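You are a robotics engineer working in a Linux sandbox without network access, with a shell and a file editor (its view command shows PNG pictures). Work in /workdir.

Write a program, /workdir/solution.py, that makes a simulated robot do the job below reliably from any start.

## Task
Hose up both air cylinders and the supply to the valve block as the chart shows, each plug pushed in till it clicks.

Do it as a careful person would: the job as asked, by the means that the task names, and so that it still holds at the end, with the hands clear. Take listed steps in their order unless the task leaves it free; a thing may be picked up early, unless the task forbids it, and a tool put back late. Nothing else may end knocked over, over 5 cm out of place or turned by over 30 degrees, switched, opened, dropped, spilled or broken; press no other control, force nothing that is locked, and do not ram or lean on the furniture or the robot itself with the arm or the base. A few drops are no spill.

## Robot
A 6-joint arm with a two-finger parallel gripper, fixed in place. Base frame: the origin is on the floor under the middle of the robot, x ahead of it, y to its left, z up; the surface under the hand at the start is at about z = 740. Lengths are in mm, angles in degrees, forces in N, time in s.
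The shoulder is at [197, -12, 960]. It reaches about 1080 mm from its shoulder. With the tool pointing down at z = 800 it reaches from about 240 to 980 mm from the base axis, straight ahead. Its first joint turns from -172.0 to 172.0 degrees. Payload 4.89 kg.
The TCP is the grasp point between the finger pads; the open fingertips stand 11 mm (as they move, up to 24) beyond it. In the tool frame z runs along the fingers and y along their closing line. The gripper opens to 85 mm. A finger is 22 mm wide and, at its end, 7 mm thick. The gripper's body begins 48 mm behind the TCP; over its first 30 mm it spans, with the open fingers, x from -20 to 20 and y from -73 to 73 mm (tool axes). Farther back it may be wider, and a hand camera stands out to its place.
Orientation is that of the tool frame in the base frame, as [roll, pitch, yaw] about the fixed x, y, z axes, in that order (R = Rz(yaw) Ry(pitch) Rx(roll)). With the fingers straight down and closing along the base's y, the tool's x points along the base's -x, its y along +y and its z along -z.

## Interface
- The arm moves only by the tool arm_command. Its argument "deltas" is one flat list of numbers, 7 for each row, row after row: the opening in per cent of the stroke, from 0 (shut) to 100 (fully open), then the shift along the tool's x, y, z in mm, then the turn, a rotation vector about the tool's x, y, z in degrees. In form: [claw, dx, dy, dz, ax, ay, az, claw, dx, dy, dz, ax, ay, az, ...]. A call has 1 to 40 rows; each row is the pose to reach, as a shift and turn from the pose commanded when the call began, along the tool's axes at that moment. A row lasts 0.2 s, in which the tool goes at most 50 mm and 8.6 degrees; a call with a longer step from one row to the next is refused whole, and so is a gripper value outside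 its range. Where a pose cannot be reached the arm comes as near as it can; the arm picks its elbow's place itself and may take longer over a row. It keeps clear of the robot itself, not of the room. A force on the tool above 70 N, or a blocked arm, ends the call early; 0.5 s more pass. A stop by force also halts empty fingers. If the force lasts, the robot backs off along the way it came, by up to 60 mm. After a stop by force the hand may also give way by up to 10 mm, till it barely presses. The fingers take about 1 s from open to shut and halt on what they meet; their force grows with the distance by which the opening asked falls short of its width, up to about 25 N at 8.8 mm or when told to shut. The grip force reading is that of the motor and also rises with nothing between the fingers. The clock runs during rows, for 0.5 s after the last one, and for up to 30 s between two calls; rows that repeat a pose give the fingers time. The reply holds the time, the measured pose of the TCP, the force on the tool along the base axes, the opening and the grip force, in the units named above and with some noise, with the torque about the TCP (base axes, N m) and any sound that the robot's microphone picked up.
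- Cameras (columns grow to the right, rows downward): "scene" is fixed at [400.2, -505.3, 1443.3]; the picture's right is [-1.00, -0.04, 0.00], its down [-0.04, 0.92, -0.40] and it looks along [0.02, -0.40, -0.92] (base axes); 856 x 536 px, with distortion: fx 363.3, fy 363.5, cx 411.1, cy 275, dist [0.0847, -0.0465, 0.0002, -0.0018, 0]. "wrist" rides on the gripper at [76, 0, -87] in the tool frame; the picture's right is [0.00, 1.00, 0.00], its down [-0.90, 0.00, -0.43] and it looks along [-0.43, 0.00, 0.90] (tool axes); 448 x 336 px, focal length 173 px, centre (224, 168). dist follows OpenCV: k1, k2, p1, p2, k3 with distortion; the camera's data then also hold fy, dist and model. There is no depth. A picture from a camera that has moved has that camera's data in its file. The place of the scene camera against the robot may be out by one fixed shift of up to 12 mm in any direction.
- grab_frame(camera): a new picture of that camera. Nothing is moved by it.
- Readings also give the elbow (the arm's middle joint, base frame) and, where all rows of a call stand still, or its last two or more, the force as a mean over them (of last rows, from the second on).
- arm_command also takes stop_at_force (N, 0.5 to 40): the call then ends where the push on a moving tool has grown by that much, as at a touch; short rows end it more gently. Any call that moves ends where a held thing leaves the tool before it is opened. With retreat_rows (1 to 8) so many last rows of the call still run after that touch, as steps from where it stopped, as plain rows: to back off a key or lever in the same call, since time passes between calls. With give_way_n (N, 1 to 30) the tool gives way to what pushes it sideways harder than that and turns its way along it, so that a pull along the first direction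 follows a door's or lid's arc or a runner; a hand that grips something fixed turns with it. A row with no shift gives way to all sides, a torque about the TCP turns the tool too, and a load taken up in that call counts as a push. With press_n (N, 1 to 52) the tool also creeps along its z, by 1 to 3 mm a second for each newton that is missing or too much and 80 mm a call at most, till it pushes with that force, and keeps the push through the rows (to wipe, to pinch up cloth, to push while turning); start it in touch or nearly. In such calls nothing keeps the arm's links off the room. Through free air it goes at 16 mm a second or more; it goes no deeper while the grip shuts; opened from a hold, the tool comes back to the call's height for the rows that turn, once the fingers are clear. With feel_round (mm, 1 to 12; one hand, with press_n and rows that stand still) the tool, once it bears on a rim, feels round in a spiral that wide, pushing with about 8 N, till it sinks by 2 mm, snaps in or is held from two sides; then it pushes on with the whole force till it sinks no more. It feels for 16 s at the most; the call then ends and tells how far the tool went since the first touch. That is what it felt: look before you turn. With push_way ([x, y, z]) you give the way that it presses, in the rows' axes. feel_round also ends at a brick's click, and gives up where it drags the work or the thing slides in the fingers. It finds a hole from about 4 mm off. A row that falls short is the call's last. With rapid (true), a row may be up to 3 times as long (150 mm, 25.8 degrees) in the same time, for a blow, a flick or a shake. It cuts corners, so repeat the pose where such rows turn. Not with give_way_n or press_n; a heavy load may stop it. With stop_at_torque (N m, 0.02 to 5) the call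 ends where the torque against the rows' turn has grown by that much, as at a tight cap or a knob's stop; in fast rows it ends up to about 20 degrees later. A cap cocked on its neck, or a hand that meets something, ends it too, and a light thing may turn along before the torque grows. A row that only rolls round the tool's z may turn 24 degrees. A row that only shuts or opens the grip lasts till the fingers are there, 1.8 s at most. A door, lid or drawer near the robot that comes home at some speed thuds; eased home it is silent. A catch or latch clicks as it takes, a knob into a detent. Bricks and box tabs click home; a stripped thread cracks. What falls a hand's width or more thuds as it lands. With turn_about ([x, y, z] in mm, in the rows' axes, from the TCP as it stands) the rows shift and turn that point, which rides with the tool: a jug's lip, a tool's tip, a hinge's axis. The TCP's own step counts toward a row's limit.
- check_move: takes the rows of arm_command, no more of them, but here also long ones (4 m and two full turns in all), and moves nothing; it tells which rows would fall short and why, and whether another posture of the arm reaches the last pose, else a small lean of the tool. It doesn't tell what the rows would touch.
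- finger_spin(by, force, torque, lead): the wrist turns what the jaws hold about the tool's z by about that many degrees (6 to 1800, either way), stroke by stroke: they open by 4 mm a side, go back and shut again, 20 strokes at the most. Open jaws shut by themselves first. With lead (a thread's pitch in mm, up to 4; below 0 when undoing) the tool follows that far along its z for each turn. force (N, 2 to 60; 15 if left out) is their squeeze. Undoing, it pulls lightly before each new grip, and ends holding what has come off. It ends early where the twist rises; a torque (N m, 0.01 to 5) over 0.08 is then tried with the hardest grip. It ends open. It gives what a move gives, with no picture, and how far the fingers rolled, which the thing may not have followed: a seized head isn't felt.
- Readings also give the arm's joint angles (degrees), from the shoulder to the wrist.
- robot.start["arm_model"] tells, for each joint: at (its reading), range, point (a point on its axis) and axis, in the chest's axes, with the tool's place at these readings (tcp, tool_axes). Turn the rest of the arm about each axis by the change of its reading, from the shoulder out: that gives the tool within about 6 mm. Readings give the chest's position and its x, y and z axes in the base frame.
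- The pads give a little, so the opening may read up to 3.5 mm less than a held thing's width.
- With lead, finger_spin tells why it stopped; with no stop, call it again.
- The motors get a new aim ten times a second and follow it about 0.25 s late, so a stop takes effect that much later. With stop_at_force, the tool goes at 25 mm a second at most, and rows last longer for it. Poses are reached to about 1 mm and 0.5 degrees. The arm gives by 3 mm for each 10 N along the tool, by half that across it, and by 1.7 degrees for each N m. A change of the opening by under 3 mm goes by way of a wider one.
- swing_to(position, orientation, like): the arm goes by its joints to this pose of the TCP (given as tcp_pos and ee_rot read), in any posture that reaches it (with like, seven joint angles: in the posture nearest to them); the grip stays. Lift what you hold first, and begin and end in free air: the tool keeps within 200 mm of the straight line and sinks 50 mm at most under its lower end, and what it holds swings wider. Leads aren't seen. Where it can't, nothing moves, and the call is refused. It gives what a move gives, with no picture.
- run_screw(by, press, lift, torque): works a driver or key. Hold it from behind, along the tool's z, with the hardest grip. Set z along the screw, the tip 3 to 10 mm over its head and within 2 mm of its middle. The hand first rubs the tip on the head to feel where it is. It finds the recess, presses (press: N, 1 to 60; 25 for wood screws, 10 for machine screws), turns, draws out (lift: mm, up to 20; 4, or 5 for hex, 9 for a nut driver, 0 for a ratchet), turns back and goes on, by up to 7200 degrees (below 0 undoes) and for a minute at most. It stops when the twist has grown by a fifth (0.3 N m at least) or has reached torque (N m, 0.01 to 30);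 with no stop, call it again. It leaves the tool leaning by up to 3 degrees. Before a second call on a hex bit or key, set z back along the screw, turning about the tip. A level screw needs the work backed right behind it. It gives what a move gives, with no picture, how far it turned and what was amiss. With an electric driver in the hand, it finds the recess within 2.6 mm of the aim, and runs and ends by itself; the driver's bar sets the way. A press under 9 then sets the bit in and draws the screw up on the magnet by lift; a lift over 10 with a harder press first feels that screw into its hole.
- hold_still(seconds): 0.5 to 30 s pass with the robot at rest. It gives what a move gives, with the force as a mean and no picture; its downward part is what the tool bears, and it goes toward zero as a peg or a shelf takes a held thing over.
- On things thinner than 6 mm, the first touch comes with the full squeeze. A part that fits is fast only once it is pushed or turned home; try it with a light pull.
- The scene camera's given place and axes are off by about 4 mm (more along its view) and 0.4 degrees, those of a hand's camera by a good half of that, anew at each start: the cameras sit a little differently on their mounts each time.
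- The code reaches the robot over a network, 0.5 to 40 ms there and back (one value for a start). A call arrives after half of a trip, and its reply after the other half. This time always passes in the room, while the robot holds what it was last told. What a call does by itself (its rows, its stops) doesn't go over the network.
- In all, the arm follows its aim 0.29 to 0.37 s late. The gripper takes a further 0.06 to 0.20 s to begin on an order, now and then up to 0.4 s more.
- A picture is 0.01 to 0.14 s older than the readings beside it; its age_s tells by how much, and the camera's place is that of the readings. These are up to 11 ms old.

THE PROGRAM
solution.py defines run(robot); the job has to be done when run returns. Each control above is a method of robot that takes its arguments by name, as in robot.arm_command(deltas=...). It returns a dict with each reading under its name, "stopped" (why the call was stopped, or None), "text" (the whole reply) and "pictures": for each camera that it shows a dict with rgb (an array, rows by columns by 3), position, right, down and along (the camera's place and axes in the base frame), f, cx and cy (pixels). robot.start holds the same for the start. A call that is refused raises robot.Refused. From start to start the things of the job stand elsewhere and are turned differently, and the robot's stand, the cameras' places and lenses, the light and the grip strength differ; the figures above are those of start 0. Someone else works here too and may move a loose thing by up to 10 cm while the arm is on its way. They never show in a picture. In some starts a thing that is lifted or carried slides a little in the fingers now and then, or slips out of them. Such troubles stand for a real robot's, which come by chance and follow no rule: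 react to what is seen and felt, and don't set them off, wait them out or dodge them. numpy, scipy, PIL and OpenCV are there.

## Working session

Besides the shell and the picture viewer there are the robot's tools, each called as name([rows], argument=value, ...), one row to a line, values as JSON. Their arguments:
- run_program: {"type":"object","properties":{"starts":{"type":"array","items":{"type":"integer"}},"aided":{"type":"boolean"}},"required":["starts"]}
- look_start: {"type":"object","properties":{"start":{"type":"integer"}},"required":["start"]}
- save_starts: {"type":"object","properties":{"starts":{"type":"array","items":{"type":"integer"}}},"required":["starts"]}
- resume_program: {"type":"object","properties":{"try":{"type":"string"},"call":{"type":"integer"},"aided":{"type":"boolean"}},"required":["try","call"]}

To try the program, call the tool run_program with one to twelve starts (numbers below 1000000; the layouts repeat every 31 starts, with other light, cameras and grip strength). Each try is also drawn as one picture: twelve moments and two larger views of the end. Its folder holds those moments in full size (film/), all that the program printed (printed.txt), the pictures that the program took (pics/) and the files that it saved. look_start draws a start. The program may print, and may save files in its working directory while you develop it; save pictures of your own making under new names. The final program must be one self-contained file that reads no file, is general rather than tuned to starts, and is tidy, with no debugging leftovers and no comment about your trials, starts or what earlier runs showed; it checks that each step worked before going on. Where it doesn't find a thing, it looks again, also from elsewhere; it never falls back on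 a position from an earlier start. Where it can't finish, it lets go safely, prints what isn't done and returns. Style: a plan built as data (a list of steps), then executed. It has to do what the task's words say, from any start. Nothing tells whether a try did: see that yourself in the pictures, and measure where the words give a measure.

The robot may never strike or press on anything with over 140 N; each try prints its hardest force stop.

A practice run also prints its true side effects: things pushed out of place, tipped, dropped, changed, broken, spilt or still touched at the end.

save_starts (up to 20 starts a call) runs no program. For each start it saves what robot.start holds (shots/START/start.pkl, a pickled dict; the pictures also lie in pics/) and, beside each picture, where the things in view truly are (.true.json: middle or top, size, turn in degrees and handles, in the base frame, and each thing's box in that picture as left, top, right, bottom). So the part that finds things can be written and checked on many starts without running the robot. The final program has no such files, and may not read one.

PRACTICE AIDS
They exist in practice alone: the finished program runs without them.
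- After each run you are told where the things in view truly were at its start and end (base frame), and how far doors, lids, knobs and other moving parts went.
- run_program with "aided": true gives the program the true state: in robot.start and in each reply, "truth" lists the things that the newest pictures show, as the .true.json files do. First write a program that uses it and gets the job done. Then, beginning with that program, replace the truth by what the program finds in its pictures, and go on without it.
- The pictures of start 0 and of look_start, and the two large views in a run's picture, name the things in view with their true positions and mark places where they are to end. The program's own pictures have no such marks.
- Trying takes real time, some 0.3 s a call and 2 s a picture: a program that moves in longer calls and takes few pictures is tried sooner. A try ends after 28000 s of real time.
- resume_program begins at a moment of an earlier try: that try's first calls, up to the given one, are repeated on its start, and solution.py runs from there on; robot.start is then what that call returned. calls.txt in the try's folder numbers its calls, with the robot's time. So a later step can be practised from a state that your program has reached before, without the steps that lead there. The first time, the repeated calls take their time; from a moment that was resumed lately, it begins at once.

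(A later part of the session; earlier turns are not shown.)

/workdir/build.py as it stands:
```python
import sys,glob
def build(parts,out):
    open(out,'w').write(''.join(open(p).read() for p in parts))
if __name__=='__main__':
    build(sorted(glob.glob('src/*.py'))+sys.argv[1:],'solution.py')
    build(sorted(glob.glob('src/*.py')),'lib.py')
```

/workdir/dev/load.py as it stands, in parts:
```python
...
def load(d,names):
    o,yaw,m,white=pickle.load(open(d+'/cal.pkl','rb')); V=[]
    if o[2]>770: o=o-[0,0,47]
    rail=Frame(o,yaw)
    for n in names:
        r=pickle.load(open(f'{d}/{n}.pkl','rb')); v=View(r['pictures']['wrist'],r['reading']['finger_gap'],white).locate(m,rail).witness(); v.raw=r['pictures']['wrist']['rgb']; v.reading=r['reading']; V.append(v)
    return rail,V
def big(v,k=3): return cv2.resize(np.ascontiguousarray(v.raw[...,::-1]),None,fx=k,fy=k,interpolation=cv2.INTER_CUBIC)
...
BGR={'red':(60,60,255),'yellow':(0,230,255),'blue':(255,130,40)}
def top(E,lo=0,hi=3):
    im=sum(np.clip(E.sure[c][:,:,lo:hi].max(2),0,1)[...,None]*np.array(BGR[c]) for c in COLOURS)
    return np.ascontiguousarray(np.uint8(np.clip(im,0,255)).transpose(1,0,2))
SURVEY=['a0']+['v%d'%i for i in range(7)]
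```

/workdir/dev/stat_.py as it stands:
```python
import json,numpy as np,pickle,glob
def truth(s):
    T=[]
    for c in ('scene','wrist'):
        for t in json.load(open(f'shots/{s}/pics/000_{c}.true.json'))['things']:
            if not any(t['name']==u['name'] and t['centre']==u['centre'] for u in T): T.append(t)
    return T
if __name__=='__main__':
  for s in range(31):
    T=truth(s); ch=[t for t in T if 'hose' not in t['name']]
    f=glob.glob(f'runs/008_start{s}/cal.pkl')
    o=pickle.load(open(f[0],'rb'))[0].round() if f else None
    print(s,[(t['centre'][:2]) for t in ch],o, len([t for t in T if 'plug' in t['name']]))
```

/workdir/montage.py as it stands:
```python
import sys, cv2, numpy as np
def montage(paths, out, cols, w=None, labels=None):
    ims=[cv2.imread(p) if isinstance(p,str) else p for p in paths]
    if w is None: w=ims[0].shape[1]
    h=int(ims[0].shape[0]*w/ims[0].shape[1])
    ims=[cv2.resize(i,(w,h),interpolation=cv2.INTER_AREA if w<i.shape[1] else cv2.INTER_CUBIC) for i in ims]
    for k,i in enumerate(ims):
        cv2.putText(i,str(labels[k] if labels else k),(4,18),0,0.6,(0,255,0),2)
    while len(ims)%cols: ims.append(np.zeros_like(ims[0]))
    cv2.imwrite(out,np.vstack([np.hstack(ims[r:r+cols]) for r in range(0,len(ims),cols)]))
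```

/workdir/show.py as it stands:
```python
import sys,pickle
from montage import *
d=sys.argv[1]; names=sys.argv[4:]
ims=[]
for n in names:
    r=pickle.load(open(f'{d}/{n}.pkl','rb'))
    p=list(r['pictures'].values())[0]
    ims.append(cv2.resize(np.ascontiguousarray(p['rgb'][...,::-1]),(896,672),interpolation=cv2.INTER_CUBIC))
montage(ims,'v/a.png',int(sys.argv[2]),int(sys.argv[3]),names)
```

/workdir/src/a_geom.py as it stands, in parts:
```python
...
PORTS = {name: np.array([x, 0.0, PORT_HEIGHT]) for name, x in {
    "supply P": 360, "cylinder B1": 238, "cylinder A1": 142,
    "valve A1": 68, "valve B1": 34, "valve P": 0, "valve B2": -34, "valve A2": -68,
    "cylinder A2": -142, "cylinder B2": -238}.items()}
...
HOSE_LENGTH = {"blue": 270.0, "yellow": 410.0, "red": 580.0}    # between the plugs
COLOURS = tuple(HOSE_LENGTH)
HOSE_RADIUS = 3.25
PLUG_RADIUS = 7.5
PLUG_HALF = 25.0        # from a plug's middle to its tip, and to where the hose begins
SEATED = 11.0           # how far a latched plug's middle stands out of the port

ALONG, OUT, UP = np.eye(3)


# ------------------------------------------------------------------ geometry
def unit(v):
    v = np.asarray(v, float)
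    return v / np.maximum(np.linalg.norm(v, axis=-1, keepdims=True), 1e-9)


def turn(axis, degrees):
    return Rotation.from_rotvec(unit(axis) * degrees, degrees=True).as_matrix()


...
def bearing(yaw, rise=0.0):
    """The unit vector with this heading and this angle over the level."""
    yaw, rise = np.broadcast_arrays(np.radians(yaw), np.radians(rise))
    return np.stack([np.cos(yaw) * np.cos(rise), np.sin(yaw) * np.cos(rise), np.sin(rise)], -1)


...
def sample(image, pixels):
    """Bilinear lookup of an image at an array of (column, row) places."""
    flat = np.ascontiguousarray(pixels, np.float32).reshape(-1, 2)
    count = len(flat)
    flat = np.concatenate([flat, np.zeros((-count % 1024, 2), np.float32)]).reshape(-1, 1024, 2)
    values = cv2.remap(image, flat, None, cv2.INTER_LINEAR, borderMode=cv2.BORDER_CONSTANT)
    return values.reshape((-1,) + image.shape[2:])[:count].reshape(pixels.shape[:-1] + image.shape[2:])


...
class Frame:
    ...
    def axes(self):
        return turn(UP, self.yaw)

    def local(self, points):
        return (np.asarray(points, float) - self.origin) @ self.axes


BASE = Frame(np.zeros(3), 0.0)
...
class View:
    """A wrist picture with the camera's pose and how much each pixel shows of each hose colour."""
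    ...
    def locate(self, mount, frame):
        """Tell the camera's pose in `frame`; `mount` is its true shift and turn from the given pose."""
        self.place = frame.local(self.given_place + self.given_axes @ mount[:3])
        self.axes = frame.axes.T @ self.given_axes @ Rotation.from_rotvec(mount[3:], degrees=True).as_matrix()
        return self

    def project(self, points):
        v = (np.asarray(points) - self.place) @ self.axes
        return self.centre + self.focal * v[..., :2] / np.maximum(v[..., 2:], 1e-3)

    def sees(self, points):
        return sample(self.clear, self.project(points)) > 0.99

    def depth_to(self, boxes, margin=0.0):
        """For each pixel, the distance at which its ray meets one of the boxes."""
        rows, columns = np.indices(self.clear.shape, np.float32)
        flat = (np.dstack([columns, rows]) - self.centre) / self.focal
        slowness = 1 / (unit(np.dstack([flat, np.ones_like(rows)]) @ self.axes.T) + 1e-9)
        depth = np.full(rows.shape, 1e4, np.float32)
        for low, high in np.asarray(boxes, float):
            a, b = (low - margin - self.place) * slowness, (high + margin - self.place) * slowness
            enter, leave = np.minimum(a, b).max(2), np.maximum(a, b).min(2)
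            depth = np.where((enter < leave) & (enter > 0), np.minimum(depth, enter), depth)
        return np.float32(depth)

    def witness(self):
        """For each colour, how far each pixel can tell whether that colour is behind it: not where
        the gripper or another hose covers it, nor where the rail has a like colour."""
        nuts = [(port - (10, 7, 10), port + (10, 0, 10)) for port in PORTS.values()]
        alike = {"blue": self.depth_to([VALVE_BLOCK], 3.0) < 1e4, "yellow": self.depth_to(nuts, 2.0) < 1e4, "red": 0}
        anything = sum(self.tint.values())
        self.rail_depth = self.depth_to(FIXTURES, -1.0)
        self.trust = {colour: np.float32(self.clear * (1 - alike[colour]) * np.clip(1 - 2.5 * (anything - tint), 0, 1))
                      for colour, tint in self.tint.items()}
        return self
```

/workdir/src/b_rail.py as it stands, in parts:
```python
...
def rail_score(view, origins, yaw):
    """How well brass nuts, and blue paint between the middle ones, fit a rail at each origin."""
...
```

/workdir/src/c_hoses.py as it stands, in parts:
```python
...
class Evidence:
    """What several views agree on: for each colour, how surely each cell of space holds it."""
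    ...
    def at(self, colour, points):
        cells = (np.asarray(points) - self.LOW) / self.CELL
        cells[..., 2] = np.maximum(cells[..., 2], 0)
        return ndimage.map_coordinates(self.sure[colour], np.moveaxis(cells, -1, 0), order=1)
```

View /workdir/v/a.png

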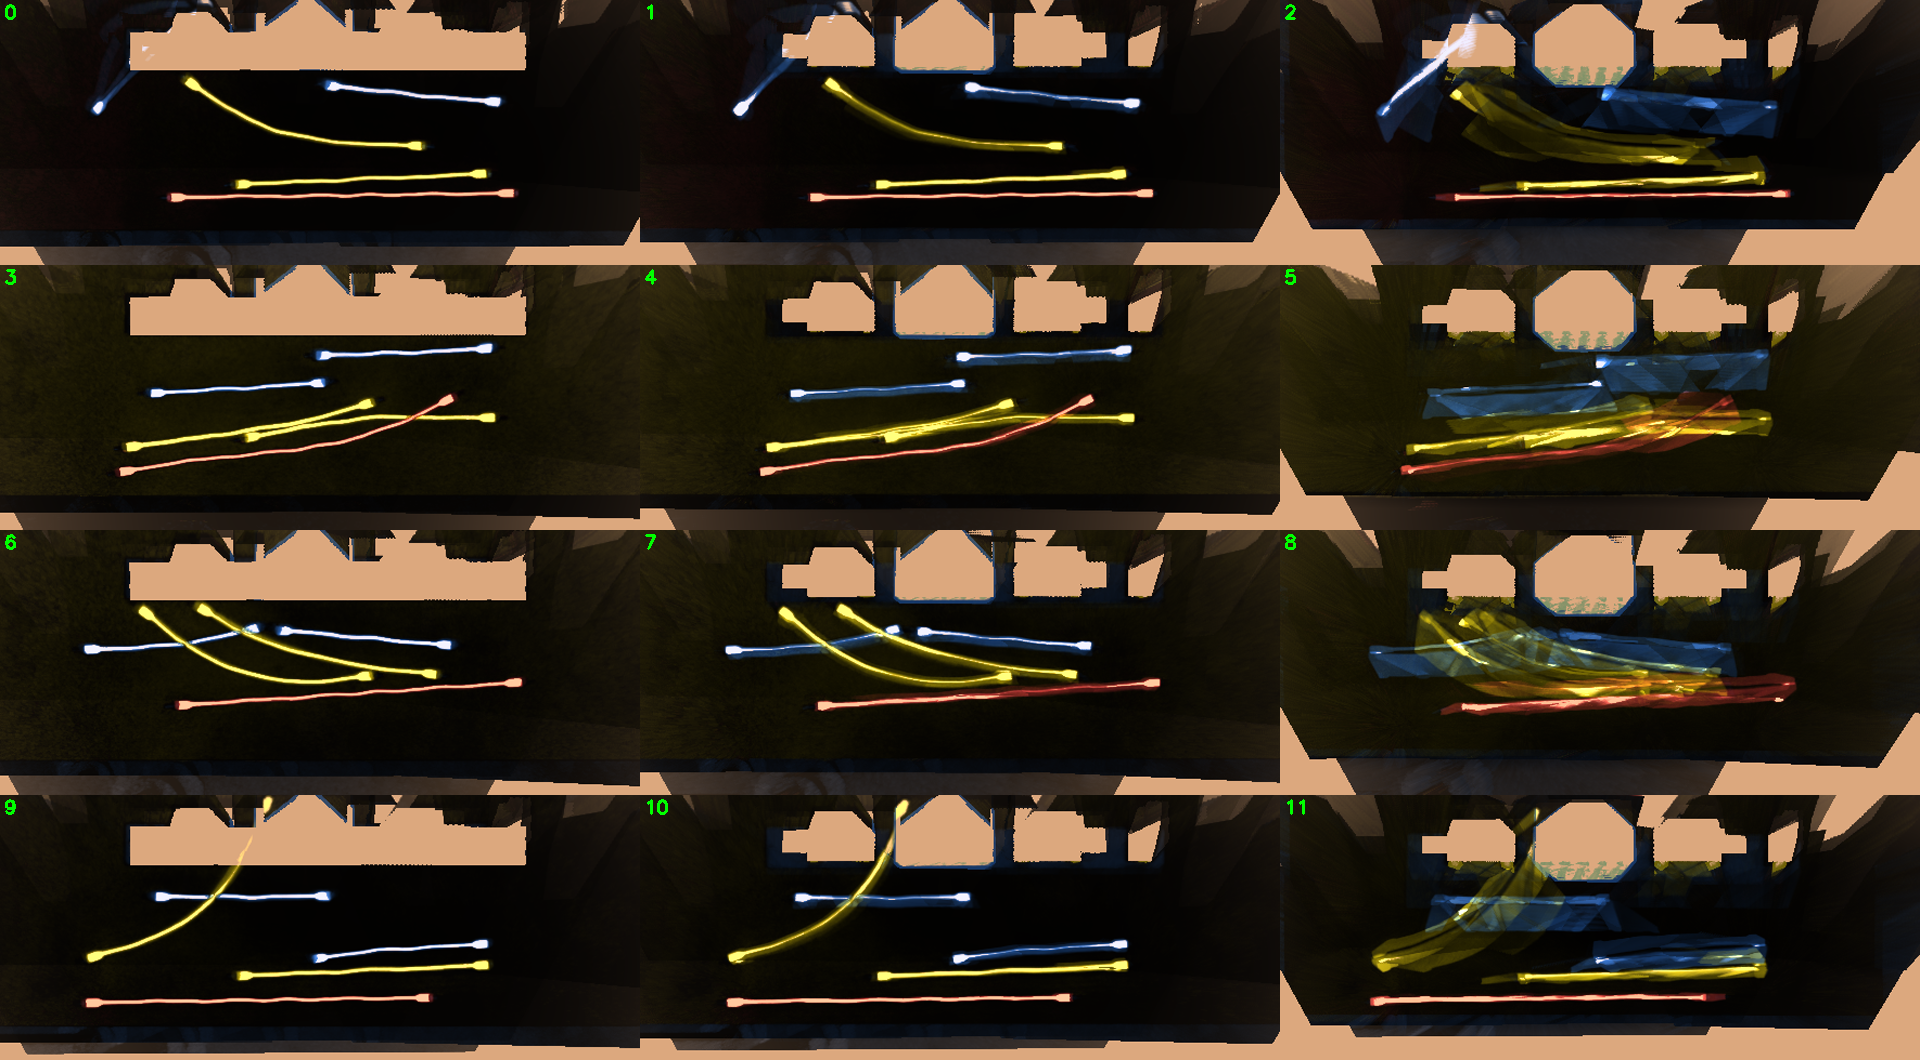

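```bash
cd /workdir; python3 - <<'E'
s=open('src/a_geom.py').read()
a=s.index('    def depth_to('); b=s.index('    def witness(')
s=s[:a]+'''    def depth_to(self, boxes, margin):
        """For each pixel, the distance at which its ray meets one of the boxes, grown by `margin`."""
        rows, columns = np.indices(self.clear.shape)
        flat = (np.dstack([columns, rows]) - self.centre) / self.focal
        rays = unit(np.dstack([flat, np.ones_like(rows)]) @ self.axes.T)
        slowness = np.ascontiguousarray(1 / (rays.transpose(2, 0, 1) + 1e-9), np.float32)
        depth = np.full(rows.shape, FAR, np.float32)
        for box in np.asarray(boxes, float):
            a, b = (np.float32(side - self.place)[:, None, None] * slowness for side in box + [[-margin], [margin]])
            enter, leave = np.minimum(a, b).max(0), np.maximum(a, b).min(0)
            np.minimum(depth, enter, out=depth, where=(enter < leave) & (enter > 0))
        return depth

'''+s[b:]
s=s.replace('< 1e4','< FAR').replace('ALONG, OUT, UP = np.eye(3)\n','ALONG, OUT, UP = np.eye(3)\nFAR = 1e4\n')
open('src/a_geom.py','w').write(s)
E
cat >> src/c_hoses.py <<'E'

    def sleeves(self, colour):
        """Rough poses of what looks like a plug's sleeve: a thick piece with a blunt end and a hose behind."""
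        sure = self.sure[colour]
        thick = ndimage.uniform_filter(sure[:, :, 1:7], (6, 6, 1))
        tops = np.argwhere((thick == ndimage.maximum_filter(thick, (3, 3, 1))) & (thick > 0.6))
        if not len(tops):
            return []
        places = self.LOW + (tops + (-0.5, -0.5, 1)) * self.CELL
        yaws, rises, slides = (v.ravel() for v in np.meshgrid(np.arange(0, 360, 10.0), (-20, 0, 20, 40), (-6, -3, 0, 3, 6)))
        back, side = bearing(yaws, rises), bearing(yaws + 90)

        def mean(spots):
            along, across = np.array(spots, float).T[:, :, None, None]
            offsets = (along + slides[:, None]) * back + across * side
            return self.at(colour, places[:, None, None] + offsets).mean(1)

        flanks = [mean([(along, 5 * sign) for along in (-7, -2, 3, 7)]) for sign in (-1, 1)]
        ahead = mean([(-14, -3), (-14, 3), (-15, 0), (-20, 0)])
        behind = mean([(12, 0), (18, 0), (24, 0)])
        neck = np.minimum(*[mean([(22, 7 * sign), (0, 12 * sign)]) for sign in (-1, 1)])
        scores = np.minimum(*flanks) * (1 - ahead) * behind * (1 - neck) - 0.002 * np.abs(rises) - 0.004 * places[:, 2:]
        found = []
        for i in np.argsort(-scores.max(1)):
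            k = scores[i].argmax()
            plug = Plug(colour, places[i] + (slides[k] - 8) * back[k], yaws[k], rises[k], scores[i, k])
            if plug.score > 0.12 and not any(plug.is_like(other, 14.0) for other in found):
                found.append(plug)
        return found[:8]


@dataclass(eq=False)
class Plug:
    """`yaw` and `rise` give the way from the tip back to the hose."""
    colour: str
    middle: np.ndarray
    yaw: float
    rise: float = 0.0
    score: float = 1.0

    SLEEVE = ((-2.0, PLUG_RADIUS), (18.0, PLUG_RADIUS), (PLUG_HALF, 4.0))      # (way back, radius)
    NUT = ((-10.0, 8.0), (-2.0, 8.0))
    NIPPLE = ((-PLUG_HALF, 4.0), (-10.0, 4.0))

    @property
    def back(self):
        return bearing(self.yaw, self.rise)

    def point(self, way_back):
        return self.middle + np.multiply.outer(way_back, self.back)

    def is_like(self, other, within):
        return np.linalg.norm(self.point(8) - other.point(8)) < within and self.back @ other.back > 0.5

    def outline(self, view, part):
        circle = bearing(self.yaw + 90, np.arange(0, 360, 30)) @ turn(bearing(self.yaw + 90), -self.rise).T
        rings = [self.point(way) + radius * circle for way, radius in part]
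        return cv2.convexHull(np.float32(view.project(np.concatenate(rings))))[:, 0].astype(float)

    def outside(self, view, part, pixels):
        """How many pixels each of these lies outside the picture of a part; below 0 inside."""
        corners = self.outline(view, part)
        normals = unit(np.roll(corners, -1, 0) - corners) @ [[0, -1], [1, 0]]
        return (pixels @ normals.T - (corners * normals).sum(1)).max(1)


def fit_plug(plug, views):
    """Fit a plug's pose to the outline of its sleeve in several views. The score tells the match."""
    def posed(state):
        return Plug(plug.colour, state[:3], state[3], state[4])

    def patch(view, guess):
        scale = view.focal / np.linalg.norm(guess.middle - view.place)
        corners = guess.outline(view, Plug.SLEEVE + Plug.NUT)
        low, high = np.int32(corners.min(0) - 4 * scale), np.int32(corners.max(0) + 4 * scale + 2)
        pixels = np.mgrid[low[0]:high[0], low[1]:high[1]].reshape(2, -1).T.astype(float)
        near = guess.outside(view, ((-8.0, PLUG_RADIUS), (20.0, PLUG_RADIUS)), pixels) < 3 * scale
        near &= guess.outside(view, ((26.0, 6.0), (40.0, 8.0)), pixels) > 0
        in_open = sample(view.rail_depth, pixels) > view.focal / scale - 12
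        trust = sample(view.trust[plug.colour], pixels) * near * in_open
        return view, pixels[trust > 0.3], trust[trust > 0.3], sample(view.tint[plug.colour], pixels[trust > 0.3])

    def cover(guess, view, part, pixels, swell):
        return 0.5 - 0.5 * np.tanh((guess.outside(view, part, pixels) - swell) / 1.1)

    def misfits(state):
        guess, parts = posed(state), []
        for view, pixels, trust, tint in patches:
            model = cover(guess, view, Plug.SLEEVE, pixels, state[5])
            if (view.place - guess.point(-2.0)) @ guess.back < 0:
                model *= 1 - cover(guess, view, Plug.NUT, pixels, -state[5])
            parts.append(trust * (state[6] * model - tint))
        return np.concatenate(parts + [[0.2 * (state[2] - PLUG_RADIUS), 0.03 * state[4], state[5]]])

    state = np.r_[plug.middle, plug.yaw, plug.rise, 0.0, 1.0]
    views = sorted((view for view in views if view.sees(plug.point(8.0))),
                   key=lambda view: np.linalg.norm(view.place - plug.middle))[:5]
    for _ in range(2):
        patches = [found for found in (patch(view, posed(state)) for view in views) if len(found[1]) > 20]
        if len(patches) < 2:
            return Plug(plug.colour, plug.middle, plug.yaw, plug.rise, 0.0)
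        fit = least_squares(lambda step: misfits(state + step), np.zeros(7), diff_step=None, x_scale=(1, 1, 1, 3, 3, 0.3, 0.1),
                            loss="soft_l1", f_scale=0.25, max_nfev=10, ftol=1e-3,
                            jac=lambda step: slopes(misfits, state + step, (0.1, 0.1, 0.1, 0.3, 0.3, 0.05, 0.02)))
        state = state + fit.x
    fitted = posed(state)
    seen = np.concatenate([trust * (tint - tint.mean()) for _, _, trust, tint in patches])
    fitted.score = float(1 - (fit.fun[:-3] ** 2).sum() / (seen @ seen + 1e-6))
    return fitted


def slopes(function, state, steps):
    here = function(state)
    return np.column_stack([(function(state + shift) - here) / shift.sum() for shift in np.diag(steps)])
E
python3 build.py
cat > dev/t3.py <<'E'
from load import *
for s in (0,1,3,15,18,19,23,25,30):
    t=time.time(); rail,V=load(f'runs/008_start{s}',SURVEY); t1=time.time(); E=Evidence(V); t2=time.time()
    T=[t for t in truth(s) if 'plug' in t['name']]
    out=[];miss=[]
    for c in COLOURS:
        P=[(p,fit_plug(p,V)) for p in E.sleeves(c)]
        TT=np.array([rail.local(t['centre']) for t in T if c in t['name']])
        used=set()
        for p,q in P:
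            d=np.linalg.norm(TT-q.middle,axis=1); k=d.argmin()
            if d[k]<8: used.add(k)
            out.append((d[k],p.score,q.score))
            if d[k]>2.5 or q.score<0.8 or abs(q.rise)>5: print('   ',c,q.middle,round(q.yaw),round(q.rise),'sc %.2f %.2f'%(p.score,q.score),'err',q.middle-TT[k])
        miss+=[(c,TT[k]) for k in range(len(TT)) if k not in used]
    print(s,'%.1f %.1f %.1f'%(t1-t,t2-t1,time.time()-t2),np.median(out,0).round(2).tolist(),'missed',miss)
E
python3 dev/t3.py
```

```text
    blue [-382.5   75.7   12.3] 320 21 sc 0.69 0.98 err [-0.3 -0.5  0.9]
0 0.7 1.6 2.2 [2.0, 0.62, 0.98] missed [('blue', array([-163.1, -110.8,   19.4]))]
    yellow [-104.8  187.9    9.2] 350 13 sc 0.70 0.79 err [ 2.8 -1.4  2.5]
    yellow [-102.9  186.6    9.9] 342 19 sc 0.26 0.53 err [ 4.7 -2.7  3.2]
    yellow [  7.4 158.1   6.4] 167 -1 sc 0.21 0.15 err [115.  -31.2  -0.3]
    yellow [-26.4 165.9   4.3] -11 7 sc 0.21 0.20 err [ 81.2 -23.4  -2.3]
1 0.7 1.8 3.5 [1.68, 0.64, 0.97] missed []
    yellow [-192.2   13.1    8.3] 30 9 sc 0.63 0.97 err [2.3 0.7 0.8]
    yellow [-298.2   18.2    8.1] 37 5 sc 0.63 0.97 err [2.2 1.8 0.6]
    yellow [-298.2   18.2    8.1] 37 5 sc 0.20 0.97 err [2.2 1.8 0.6]
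    yellow [112.8 141.2  13.5] 182 50 sc 0.14 0.08 err [-9.8  2.9  6. ]
3 0.7 2.0 3.3 [1.8, 0.63, 0.97] missed []
    red [417.  259.    7.5] 180 0 sc 0.67 0.00 err [ 2.8 -0.3  0.2]
    red [408.  257.   23.5] 180 0 sc 0.58 0.00 err [-6.2 -2.3 16.2]
15 0.7 2.2 2.2 [1.54, 0.7, 0.98] missed []
    yellow [-160.1  155.7    7.5] 24 5 sc 0.77 0.96 err [ 1.4  1.6 -0.2]
    yellow [-128.8  168.8    7.2] 22 16 sc 0.17 0.07 err [32.7 14.6 -0.5]
    yellow [-119.9  174.7   12.1] 209 1 sc 0.15 -0.22 err [41.6 20.6  4.4]
18 0.7 2.1 2.5 [1.21, 0.72, 0.96] missed []
    blue [  7.3 117.    8.2] 351 5 sc 0.72 0.97 err [ 1.6 -0.6  0.3]
    yellow [116.8 118.8   8.4] 163 7 sc 0.69 0.98 err [-0.8  0.2  0.5]
    yellow [ 61.3 143.2   7.6] 185 -26 sc 0.52 0.22 err [-56.3  24.5  -0.3]
    yellow [  2.9 144.5   8.7] 0 -34 sc 0.44 0.11 err [-114.8   25.9    0.8]
19 0.6 2.0 2.8 [1.6, 0.67, 0.98] missed []
    blue [ 18.1 172.2   8. ] 352 0 sc 0.75 0.97 err [1.5 2.  0.7]
    blue [-273.    57.5    7.5] -1 0 sc 0.74 0.97 err [1.5 2.2 0.2]
    blue [ 18.2 172.2   7.7] -8 0 sc 0.22 0.97 err [1.6 2.1 0.4]Traceback (most recent call last):
  File "/workdir/dev/t3.py", line 7, in <module>
    P=[(p,fit_plug(p,V)) for p in E.sleeves(c)]
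          ~~~~~~~~^^^^^
  File "/workdir/lib.py", line 405, in fit_plug
    patches = [found for found in (patch(view, posed(state)) for view in views) if len(found[1]) > 20]
                                  ^^^^^^^^^^^^^^^^^^^^^^^^^^^^^^^^^^^^^^^^^^^^^
  File "/workdir/lib.py", line 405, in <genexpr>
    patches = [found for found in (patch(view, posed(state)) for view in views) if len(found[1]) > 20]
                                   ~~~~~^^^^^^^^^^^^^^^^^^^^
  File "/workdir/lib.py", line 387, in patch
    return view, pixels[trust > 0.3], trust[trust > 0.3], sample(view.tint[plug.colour], pixels[trust > 0.3])
                                                          ~~~~~~^^^^^^^^^^^^^^^^^^^^^^^^^^^^^^^^^^^^^^^^^^^^^
  File "/workdir/lib.py", line 82, in sample
    values = cv2.remap(image, flat, None, cv2.INTER_LINEAR, borderMode=cv2.BORDER_CONSTANT)
cv2.error: OpenCV(4.12.0) /io/opencv/modules/imgproc/src/imgwarp.cpp:1703: error: (-215:Assertion failed) !_map1.empty() in function 'remap'
```

```bash
cd /workdir; cat > dev/t4.py <<'E'
from load import *
class SV(View):
    def __init__(s,p):
        rgb=p['rgb']; K=np.array([[p['f'],0,p['cx']],[0,p.get('fy',p['f']),p['cy']],[0,0,1]])
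        K2=K.copy(); K2[1,1]=K[0,0]
        q=dict(p); q['rgb']=cv2.undistort(np.ascontiguousarray(rgb),K,np.array(p['dist']),None,K2)
        s.given_place=np.array(p['position']); s.given_axes=np.column_stack([p['right'],p['down'],p['along']]); s.focal=p['f']; s.centre=np.array([p['cx'],p['cy']]); s.locate(np.zeros(6),BASE)
        c=s.project(np.array([500,-450,740.])).astype(int)
        white=np.median(q['rgb'][c[1]-50:c[1]+50,c[0]-80:c[0]+80].reshape(-1,3),0)
        View.__init__(s,q,85,white); s.clear[:]=1
        rgb=np.float32(q['rgb']/white); r,g,b=cv2.split(rgb); light=rgb.max(2)+.15
        s.tint['blue']=np.clip(((b - r) / light - 0.08) / 0.42, 0, 1); s.brass=np.clip((r-b)/light/.3,0,1)
R={}
for s in range(31):
    st=pickle.load(open(f'shots/{s}/start.pkl','rb')); v=SV(st['pictures']['scene'])
    O=np.array([[x,y,740] for x in range(330,680,2) for y in range(-700,-460,2)],float)
    sc=rail_score(v,O,0.); o=O[sc.argmax()]; o=np.array([round(o[0]/50)*50,round((o[1]+27)/50)*50-27,740]); R[s]=o
    T=[t for t in truth(s) if 'plug' in t['name']]
    print(s,o[:2].astype(int),'%.1f'%sc.max(),' '.join('%s(%d,%d)'%(t['name'][0],*(t['centre']-o)[:2]) for t in T if (t['centre']-o)[1]<62 or np.hypot(t['centre'][0]-60,t['centre'][1])>905), 'ymax',max((t['centre']-o)[1] for t in T))
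pickle.dump(R,open('dev/rails.pkl','wb'))
E
python3 dev/t4.py
```

```text
0 [ 500 -577] 1.6 y(-216,18) b(359,59) b(40,28) b(-164,-111) ymax 235.0
1 [ 500 -627] 1.4 y(349,151) b(343,24) b(23,37) ymax 252.0
2 [ 450 -577] 1.2 y(448,101) b(-79,48) b(-403,58) ymax 228.0
3 [ 550 -577] 1.9 r(396,151) y(-194,13) y(-300,17) b(270,83) b(-49,56) b(-84,51) ymax 194.0
4 [ 550 -577] 1.9 y(226,60) b(338,69) b(-316,46) ymax 192.0
5 [ 450 -577] 0.9 y(-185,35) b(367,45) b(47,50) ymax 258.0
6 [ 450 -577] 2.0 y(153,46) y(-307,29) b(402,60) ymax 272.0
7 [ 450 -527] 1.8 y(65,39) y(-395,50) b(-106,25) b(-424,-8) ymax 189.0
8 [ 500 -527] 1.5 y(-166,39) b(420,74) b(-389,56) ymax 223.0
9 [ 450 -527] 1.7 b(75,57) b(-429,-31) ymax 247.0
10 [ 400 -577] 1.8 y(294,53) ymax 263.0
11 [ 600 -527] 1.9 r(342,238) y(408,177) b(377,125) b(-14,34) ymax 264.0
12 [ 450 -577] 0.9 b(29,33) ymax 265.0
13 [ 400 -627] 1.5 b(381,74) b(62,47) ymax 227.0
14 [ 550 -527] 1.7 r(396,229) y(-170,60) y(242,48) b(386,52) b(71,42) b(-63,33) b(-383,34) ymax 229.0
15 [ 600 -527] 0.8 r(414,259) b(418,81) b(102,26) b(-429,14) ymax 259.0
16 [ 400 -627] 1.8 y(139,38) b(261,24) b(-59,28) ymax 235.0
17 [ 400 -527] 1.4 y(216,47) b(424,58) b(-11,49) ymax 267.0
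18 [ 450 -527] 1.1 y(171,41) ymax 231.0
19 [ 550 -527] 1.5 r(440,156) r(-176,36) b(312,26) b(36,43) ymax 172.0
20 [ 550 -577] 1.1 y(88,44) y(-372,34) b(389,76) b(-18,58) ymax 229.0
21 [ 500 -527] 1.8 y(389,138) y(113,31) b(349,63) b(-96,45) b(-410,-16) ymax 199.0
22 [ 450 -527] 1.7 b(-77,32) ymax 271.0
23 [ 550 -527] 1.5 y(-72,-118) b(336,144) b(46,55) b(-274,56) ymax 252.0
24 [ 500 -627] 2.0 b(401,110) b(-393,20) ymax 253.0
25 [ 500 -527] 1.7 y(-61,43) b(395,45) b(75,47) ymax 183.0
26 [ 600 -527] 1.9 r(413,261) y(-205,57) y(237,56) b(304,120) b(-42,42) b(-362,38) ymax 261.0
27 [ 550 -527] 1.5 r(403,248) y(-297,28) b(418,105) b(113,8) ymax 248.0
28 [ 450 -577] 1.5 y(-170,35) b(100,48) b(-440,13) ymax 252.0
29 [ 450 -677] 1.6 y(-395,41) b(421,42) b(101,37) ymax 249.0
30 [ 500 -627] 1.3 y(-169,36) b(404,73) b(88,26) b(-364,35) ymax 273.0
```

```bash
cd /workdir; python3 - <<'E'
s=open('src/a_geom.py').read()
s=s.replace("np.zeros((-count % 1024, 2), np.float32)","np.zeros((1024 - count % 1024, 2), np.float32)")
open('src/a_geom.py','w').write(s)
E
python3 build.py
cat > dev/t5.py <<'E'
from load import *
ims=[]
for s in (1,3,18,19,30):
    rail,V=load(f'runs/008_start{s}',SURVEY+['c%d'%i for i in range(7)])
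    T=[t for t in truth(s) if 'plug' in t['name']]
    E=Evidence(V[:8]); errs=[]
    for c in COLOURS:
        TT=np.array([rail.local(t['centre']) for t in T if c in t['name']])
        for p in E.sleeves(c):
            q=fit_plug(p,V)
            if q.score<0.8: continue
            k=np.linalg.norm(TT-q.middle,axis=1).argmin(); e=q.middle-TT[k]
            errs.append([e@q.back,e[1],e[2],q.middle[2],q.rise])
            v=min((v for v in V if v.sees(q.point(np.array([-25,25.]))).all()),key=lambda v:np.linalg.norm(v.place-q.middle))
            if np.linalg.norm(v.place-q.middle)<215:
                im=big(v,8)
                for part in (Plug.SLEEVE,Plug.NUT,Plug.NIPPLE):
                    cv2.polylines(im,[np.int32(((q.outline(v,part)+.5)*8-.5)*16)],True,(0,255,0),1,cv2.LINE_AA,4)
                ims.append(cv2.getRectSubPix(im,(480,300),tuple(((v.project(q.middle)+.5)*8).tolist())))
    print(s,np.mean(errs,0).round(2).tolist(),np.std(errs,0).round(2).tolist())
montage(ims[:12],'v/a.png',4,400)
E
python3 dev/t5.py
```

```text
1 [1.04, -0.46, 1.05, 7.87, 1.73] [0.68, 0.34, 0.42, 0.5, 2.95]
3 [1.27, 0.77, 0.57, 7.82, 1.04] [1.08, 0.49, 0.57, 0.34, 3.59]
18 [0.83, 0.46, 0.34, 7.29, 1.64] [0.48, 0.49, 0.39, 0.25, 1.5]
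19 [1.03, -0.59, 0.54, 7.65, 2.52] [0.63, 0.48, 0.28, 0.4, 1.11]
30 [1.07, -0.18, 0.09, 7.62, -0.18] [1.0, 0.48, 0.29, 0.27, 2.54]
```

View /workdir/v/a.png

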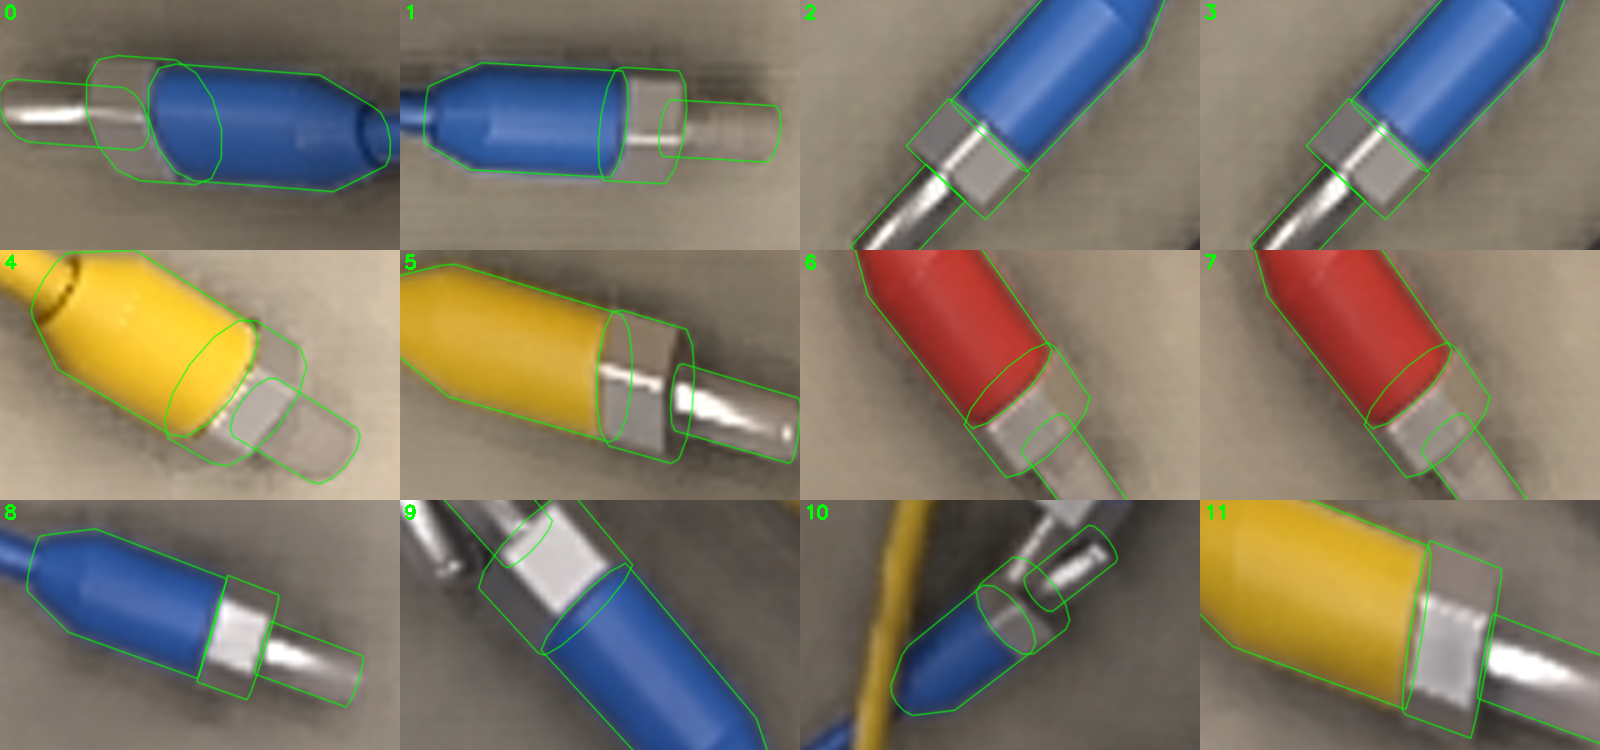

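```bash
cd /workdir; ls runs/007_start10; python3 show.py runs/007_start10 2 800 p0 p1
```

```text
a0.pkl
c0.pkl
c1.pkl
c2.pkl
c3.pkl
c4.pkl
c5.pkl
c6.pkl
calls.txt
film
film.png
p0.pkl
p1.pkl
p2.pkl
p3.pkl
pics
printed.txt
s.pkl
solution.py
```

View /workdir/v/a.png

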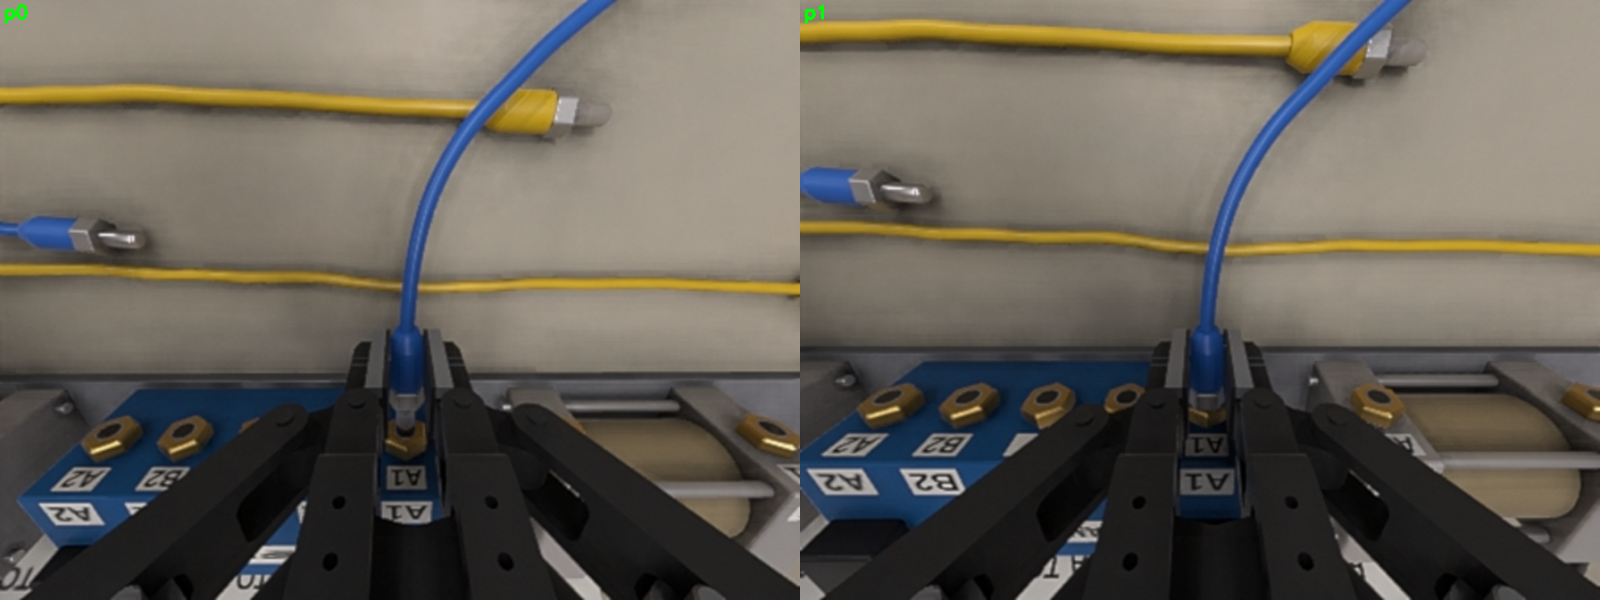

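```bash
cd /workdir; python3 - <<'E'
s=open('src/c_hoses.py').read()
s=s.replace("SLEEVE = ((-2.0, PLUG_RADIUS), (18.0, PLUG_RADIUS), (PLUG_HALF, 4.0))","SLEEVE = ((-1.0, PLUG_RADIUS), (18.0, PLUG_RADIUS), (26.0, 4.2))")
s=s.replace("NUT = ((-10.0, 8.0), (-2.0, 8.0))","NUT = ((-9.0, 8.0), (-1.0, 8.0))").replace("    NIPPLE = ((-PLUG_HALF, 4.0), (-10.0, 4.0))\n","")
s=s.replace("guess.point(-2.0)","guess.point(-1.0)").replace("((26.0, 6.0), (40.0, 8.0))","((27.0, 6.0), (40.0, 8.0))").replace("diff_step=None, ","")
s=s.replace('''    score: float = 1.0

''','''    score: float = 1.0
    port: str = None

''')
s=s.replace('''    @property
    def back(self):''','''    @classmethod
    def seated(cls, colour, port):
        return cls(colour, PORTS[port] + SEATED * OUT, 90.0, port=port)

    @property
    def back(self):''')
s+='''

@dataclass(eq=False)
class Hose:
    """`path` leads from the first plug to the second, which is None if it wasn't seen."""
    ends: tuple
    path: np.ndarray
    cost: float

    STEP = 5.0

    def path_from(self, plug):
        return self.path if plug is self.ends[0] else self.path[::-1]

    def other(self, plug):
        return self.ends[plug is self.ends[0]]


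def trace(evidence, start, goals):
    """Follow a hose from a plug for its known length, keeping every likely way open.
    Returns the best way to each of the goals that it can reach, and the best way with no goal."""
    length = HOSE_LENGTH[start.colour]
    bends = np.array(list(itertools.product((0, -4, 4, -10, 10, -22, 22), (0, -9, 9))), float)
    places, angles, costs = start.point([PLUG_HALF]), np.array([[start.yaw, start.rise]]), np.zeros(1)
    history, hoses = [(places, None)], {}

    def note(goal, index, cost):
        if goal not in hoses or cost < hoses[goal].cost:
            path = []
            for points, parents in history[::-1]:
                path.append(points[index])
                index = None if parents is None else parents[index]
            hoses[goal] = Hose((start, goal), np.array(path[::-1]), cost)

    for gone in np.arange(1, (length + 25) / Hose.STEP) * Hose.STEP:
        parents = np.repeat(np.arange(len(places)), len(bends))
        bend = np.tile(bends, (len(places), 1))
        angles = angles[parents] + bend
        places = places[parents] + Hose.STEP * bearing(*angles.T)
        grounded = places[:, 2] < HOSE_RADIUS
        places[grounded, 2], angles[grounded, 1] = HOSE_RADIUS, 0.0
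        costs = (costs[parents] + np.maximum(0.85 - evidence.at(start.colour, places), 0)
                 + 0.0006 * (bend ** 2).sum(1) + 0.001 * places[:, 2])
        order = np.argsort(costs)
        order = order[costs[order] < costs.min() + 8]
        cells = np.floor(np.c_[places[order] / (3, 3, 6), angles[order] / (12, 20)]) @ 200.0 ** np.arange(5)
        keep = order[np.sort(np.unique(cells, return_index=True)[1])][:500]
        places, angles, costs = places[keep], angles[keep], costs[keep]
        history.append((places, parents[keep]))
        if gone == length:
            note(None, 0, costs[0] + 12.0)
        for goal in goals if gone > length - 30 else ():
            gaps = np.linalg.norm(places - goal.point(PLUG_HALF), axis=1)
            totals = (costs + (gaps / 5) ** 2 + 4 * (1 + bearing(*angles.T) @ goal.back)
                      + ((gone - length) / 8) ** 2)
            note(goal, totals.argmin(), totals.min())
    return list(hoses.values())


def find_hoses(evidence, colour, seated):
    """The likeliest layout of all hoses of a colour, given the plugs already seated for each of them.
    Also returns the free plugs, and by how much the next best pairing of the plugs is worse."""
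    plugs = []
    for plug in sorted((fit_plug(rough, evidence.views) for rough in evidence.sleeves(colour)), key=lambda p: -p.score):
        taken = plugs + [end for ends in seated for end in ends]
        if plug.score > 0.45 and not any(plug.is_like(other, 14.0) for other in taken):
            plugs.append(plug)
    loose = [hose for plug in plugs for hose in trace(evidence, plug, [p for p in plugs if p is not plug])] \\
        if not all(seated) else []
    choices = []
    for ends in seated:
        if len(ends) == 2:
            choices.append(trace(evidence, ends[0], ends[1:]))
        else:
            choices.append(trace(evidence, ends[0], plugs) if ends else loose + [None])

    layouts = []
    for layout in itertools.product(*choices):
        hoses = [hose for hose in layout if hose]
        ends = [end for hose in hoses for end in hose.ends if end]
        if len(set(ends)) == len(ends):
            shared = sum((cKDTree(a.path).query(b.path)[0] < 3.5).sum() for a, b in itertools.combinations(hoses, 2))
            cost = (sum(hose.cost for hose in hoses) + 60.0 * layout.count(None) + 0.4 * shared
                    + sum(10 * (1 - end.score) for end in ends))
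            layouts.append((cost, {frozenset(hose.ends) for hose in hoses}, layout))
    layouts.sort(key=lambda layout: layout[0])
    cost, pairs, layout = layouts[0]
    margin = next((other[0] - cost for other in layouts if other[1] != pairs), FAR)
    return layout, plugs, margin
'''
open('src/c_hoses.py','w').write(s)
E
python3 build.py
cat >> dev/load.py <<'E'
def px(p): return (np.asarray(p)[...,:2]-Evidence.LOW[:2])/2
def draw(E,layouts,k=2):
    im=cv2.resize(top(E,0,3)//2,None,fx=k,fy=k,interpolation=cv2.INTER_LINEAR)
    for c,(lay,plugs,m) in layouts.items():
        for i,h in enumerate(lay):
            if h: cv2.polylines(im,[np.int32((px(h.path)+.25)*k*16)],False,BGR[c] if i==0 else (255,255,255),1,cv2.LINE_AA,4)
        for p in plugs:
            cv2.arrowedLine(im,tuple(np.int32(px(p.point(25.))*k).tolist()),tuple(np.int32(px(p.point(-25.))*k).tolist()),(0,255,0),1,cv2.LINE_AA,0,0.2)
    return im
E
cat > dev/t3.py <<'E'
from load import *
ims=[]
for s in (0,1,3,15,18,19,23,25,30):
    t=time.time(); rail,V=load(f'runs/008_start{s}',SURVEY); t1=time.time(); E=Evidence(V); t2=time.time()
    L={c:find_hoses(E,c,[[]]*(1 if c=='red' else 2)) for c in COLOURS}
    print(s,'%.1f'%(time.time()-t2),[(c,[h and (round(h.cost,1),len(h.path)*5-5,h.ends[1] is not None) for h in l[0]],len(l[1]),round(l[2],1)) for c,l in L.items()])
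    ims.append(draw(E,L))
montage(ims,'v/a.png',2,900)
E
python3 dev/t3.py | sed 's/np.float64//g'
```

```text
0 3.7 [('blue', [((18.8), 270, False), ((1.6), 270, True)], 3, (10.7)), ('yellow', [((4.0), 410, True), ((6.3), 410, True)], 4, (11.2)), ('red', [((5.3), 580, True)], 2, (11.2))]
1 5.5 [('blue', [((1.0), 270, True), ((0.9), 270, True)], 4, (11.0)), ('yellow', [((4.2), 410, True), ((1.5), 410, True)], 4, (8.9)), ('red', [((2.6), 580, True)], 2, (11.1))]
3 4.7 [('blue', [((0.8), 270, True), ((4.7), 270, True)], 4, (10.4)), ('yellow', [((3.3), 410, True), ((1.7), 410, True)], 4, (10.5)), ('red', [((2.4), 580, True)], 2, (10.9))]
15 4.1 [('blue', [((4.0), 270, True), ((2.7), 270, True)], 4, (10.5)), ('yellow', [((3.4), 410, True), ((5.4), 410, True)], 4, (10.5)), ('red', [((17.3), 580, False)], 1, (42.6))]
18 5.0 [('blue', [((0.8), 270, True), ((1.1), 270, True)], 4, (11.1)), ('yellow', [((1.3), 410, True), ((1.3), 410, True)], 4, (10.9)), ('red', [((5.6), 580, True)], 2, (10.7))]
19 5.2 [('blue', [((0.9), 270, True), ((1.3), 270, True)], 4, (11.1)), ('yellow', [((2.8), 410, True), ((2.6), 410, True)], 4, (10.9)), ('red', [((13.7), 580, True)], 2, (10.8))]
23 5.0 [('blue', [((3.4), 270, True), ((0.7), 270, True)], 4, (10.9)), ('yellow', [((2.6), 410, True), ((21.8), 410, False)], 3, (10.9)), ('red', [((2.7), 580, True)], 2, (11.1))]
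25 5.1 [('blue', [((5.3), 270, True), ((1.7), 270, True)], 4, (10.7)), ('yellow', [((5.8), 410, True), ((1.8), 410, True)], 4, (11.2)), ('red', [((12.1), 580, True)], 2, (11.1))]
30 5.1 [('blue', [((3.6), 270, True), ((13.7), 270, True)], 4, (10.4)), ('yellow', [((5.1), 410, True), ((4.3), 410, True)], 4, (11.0)), ('red', [((6.3), 580, True)], 2, (11.1))]
```

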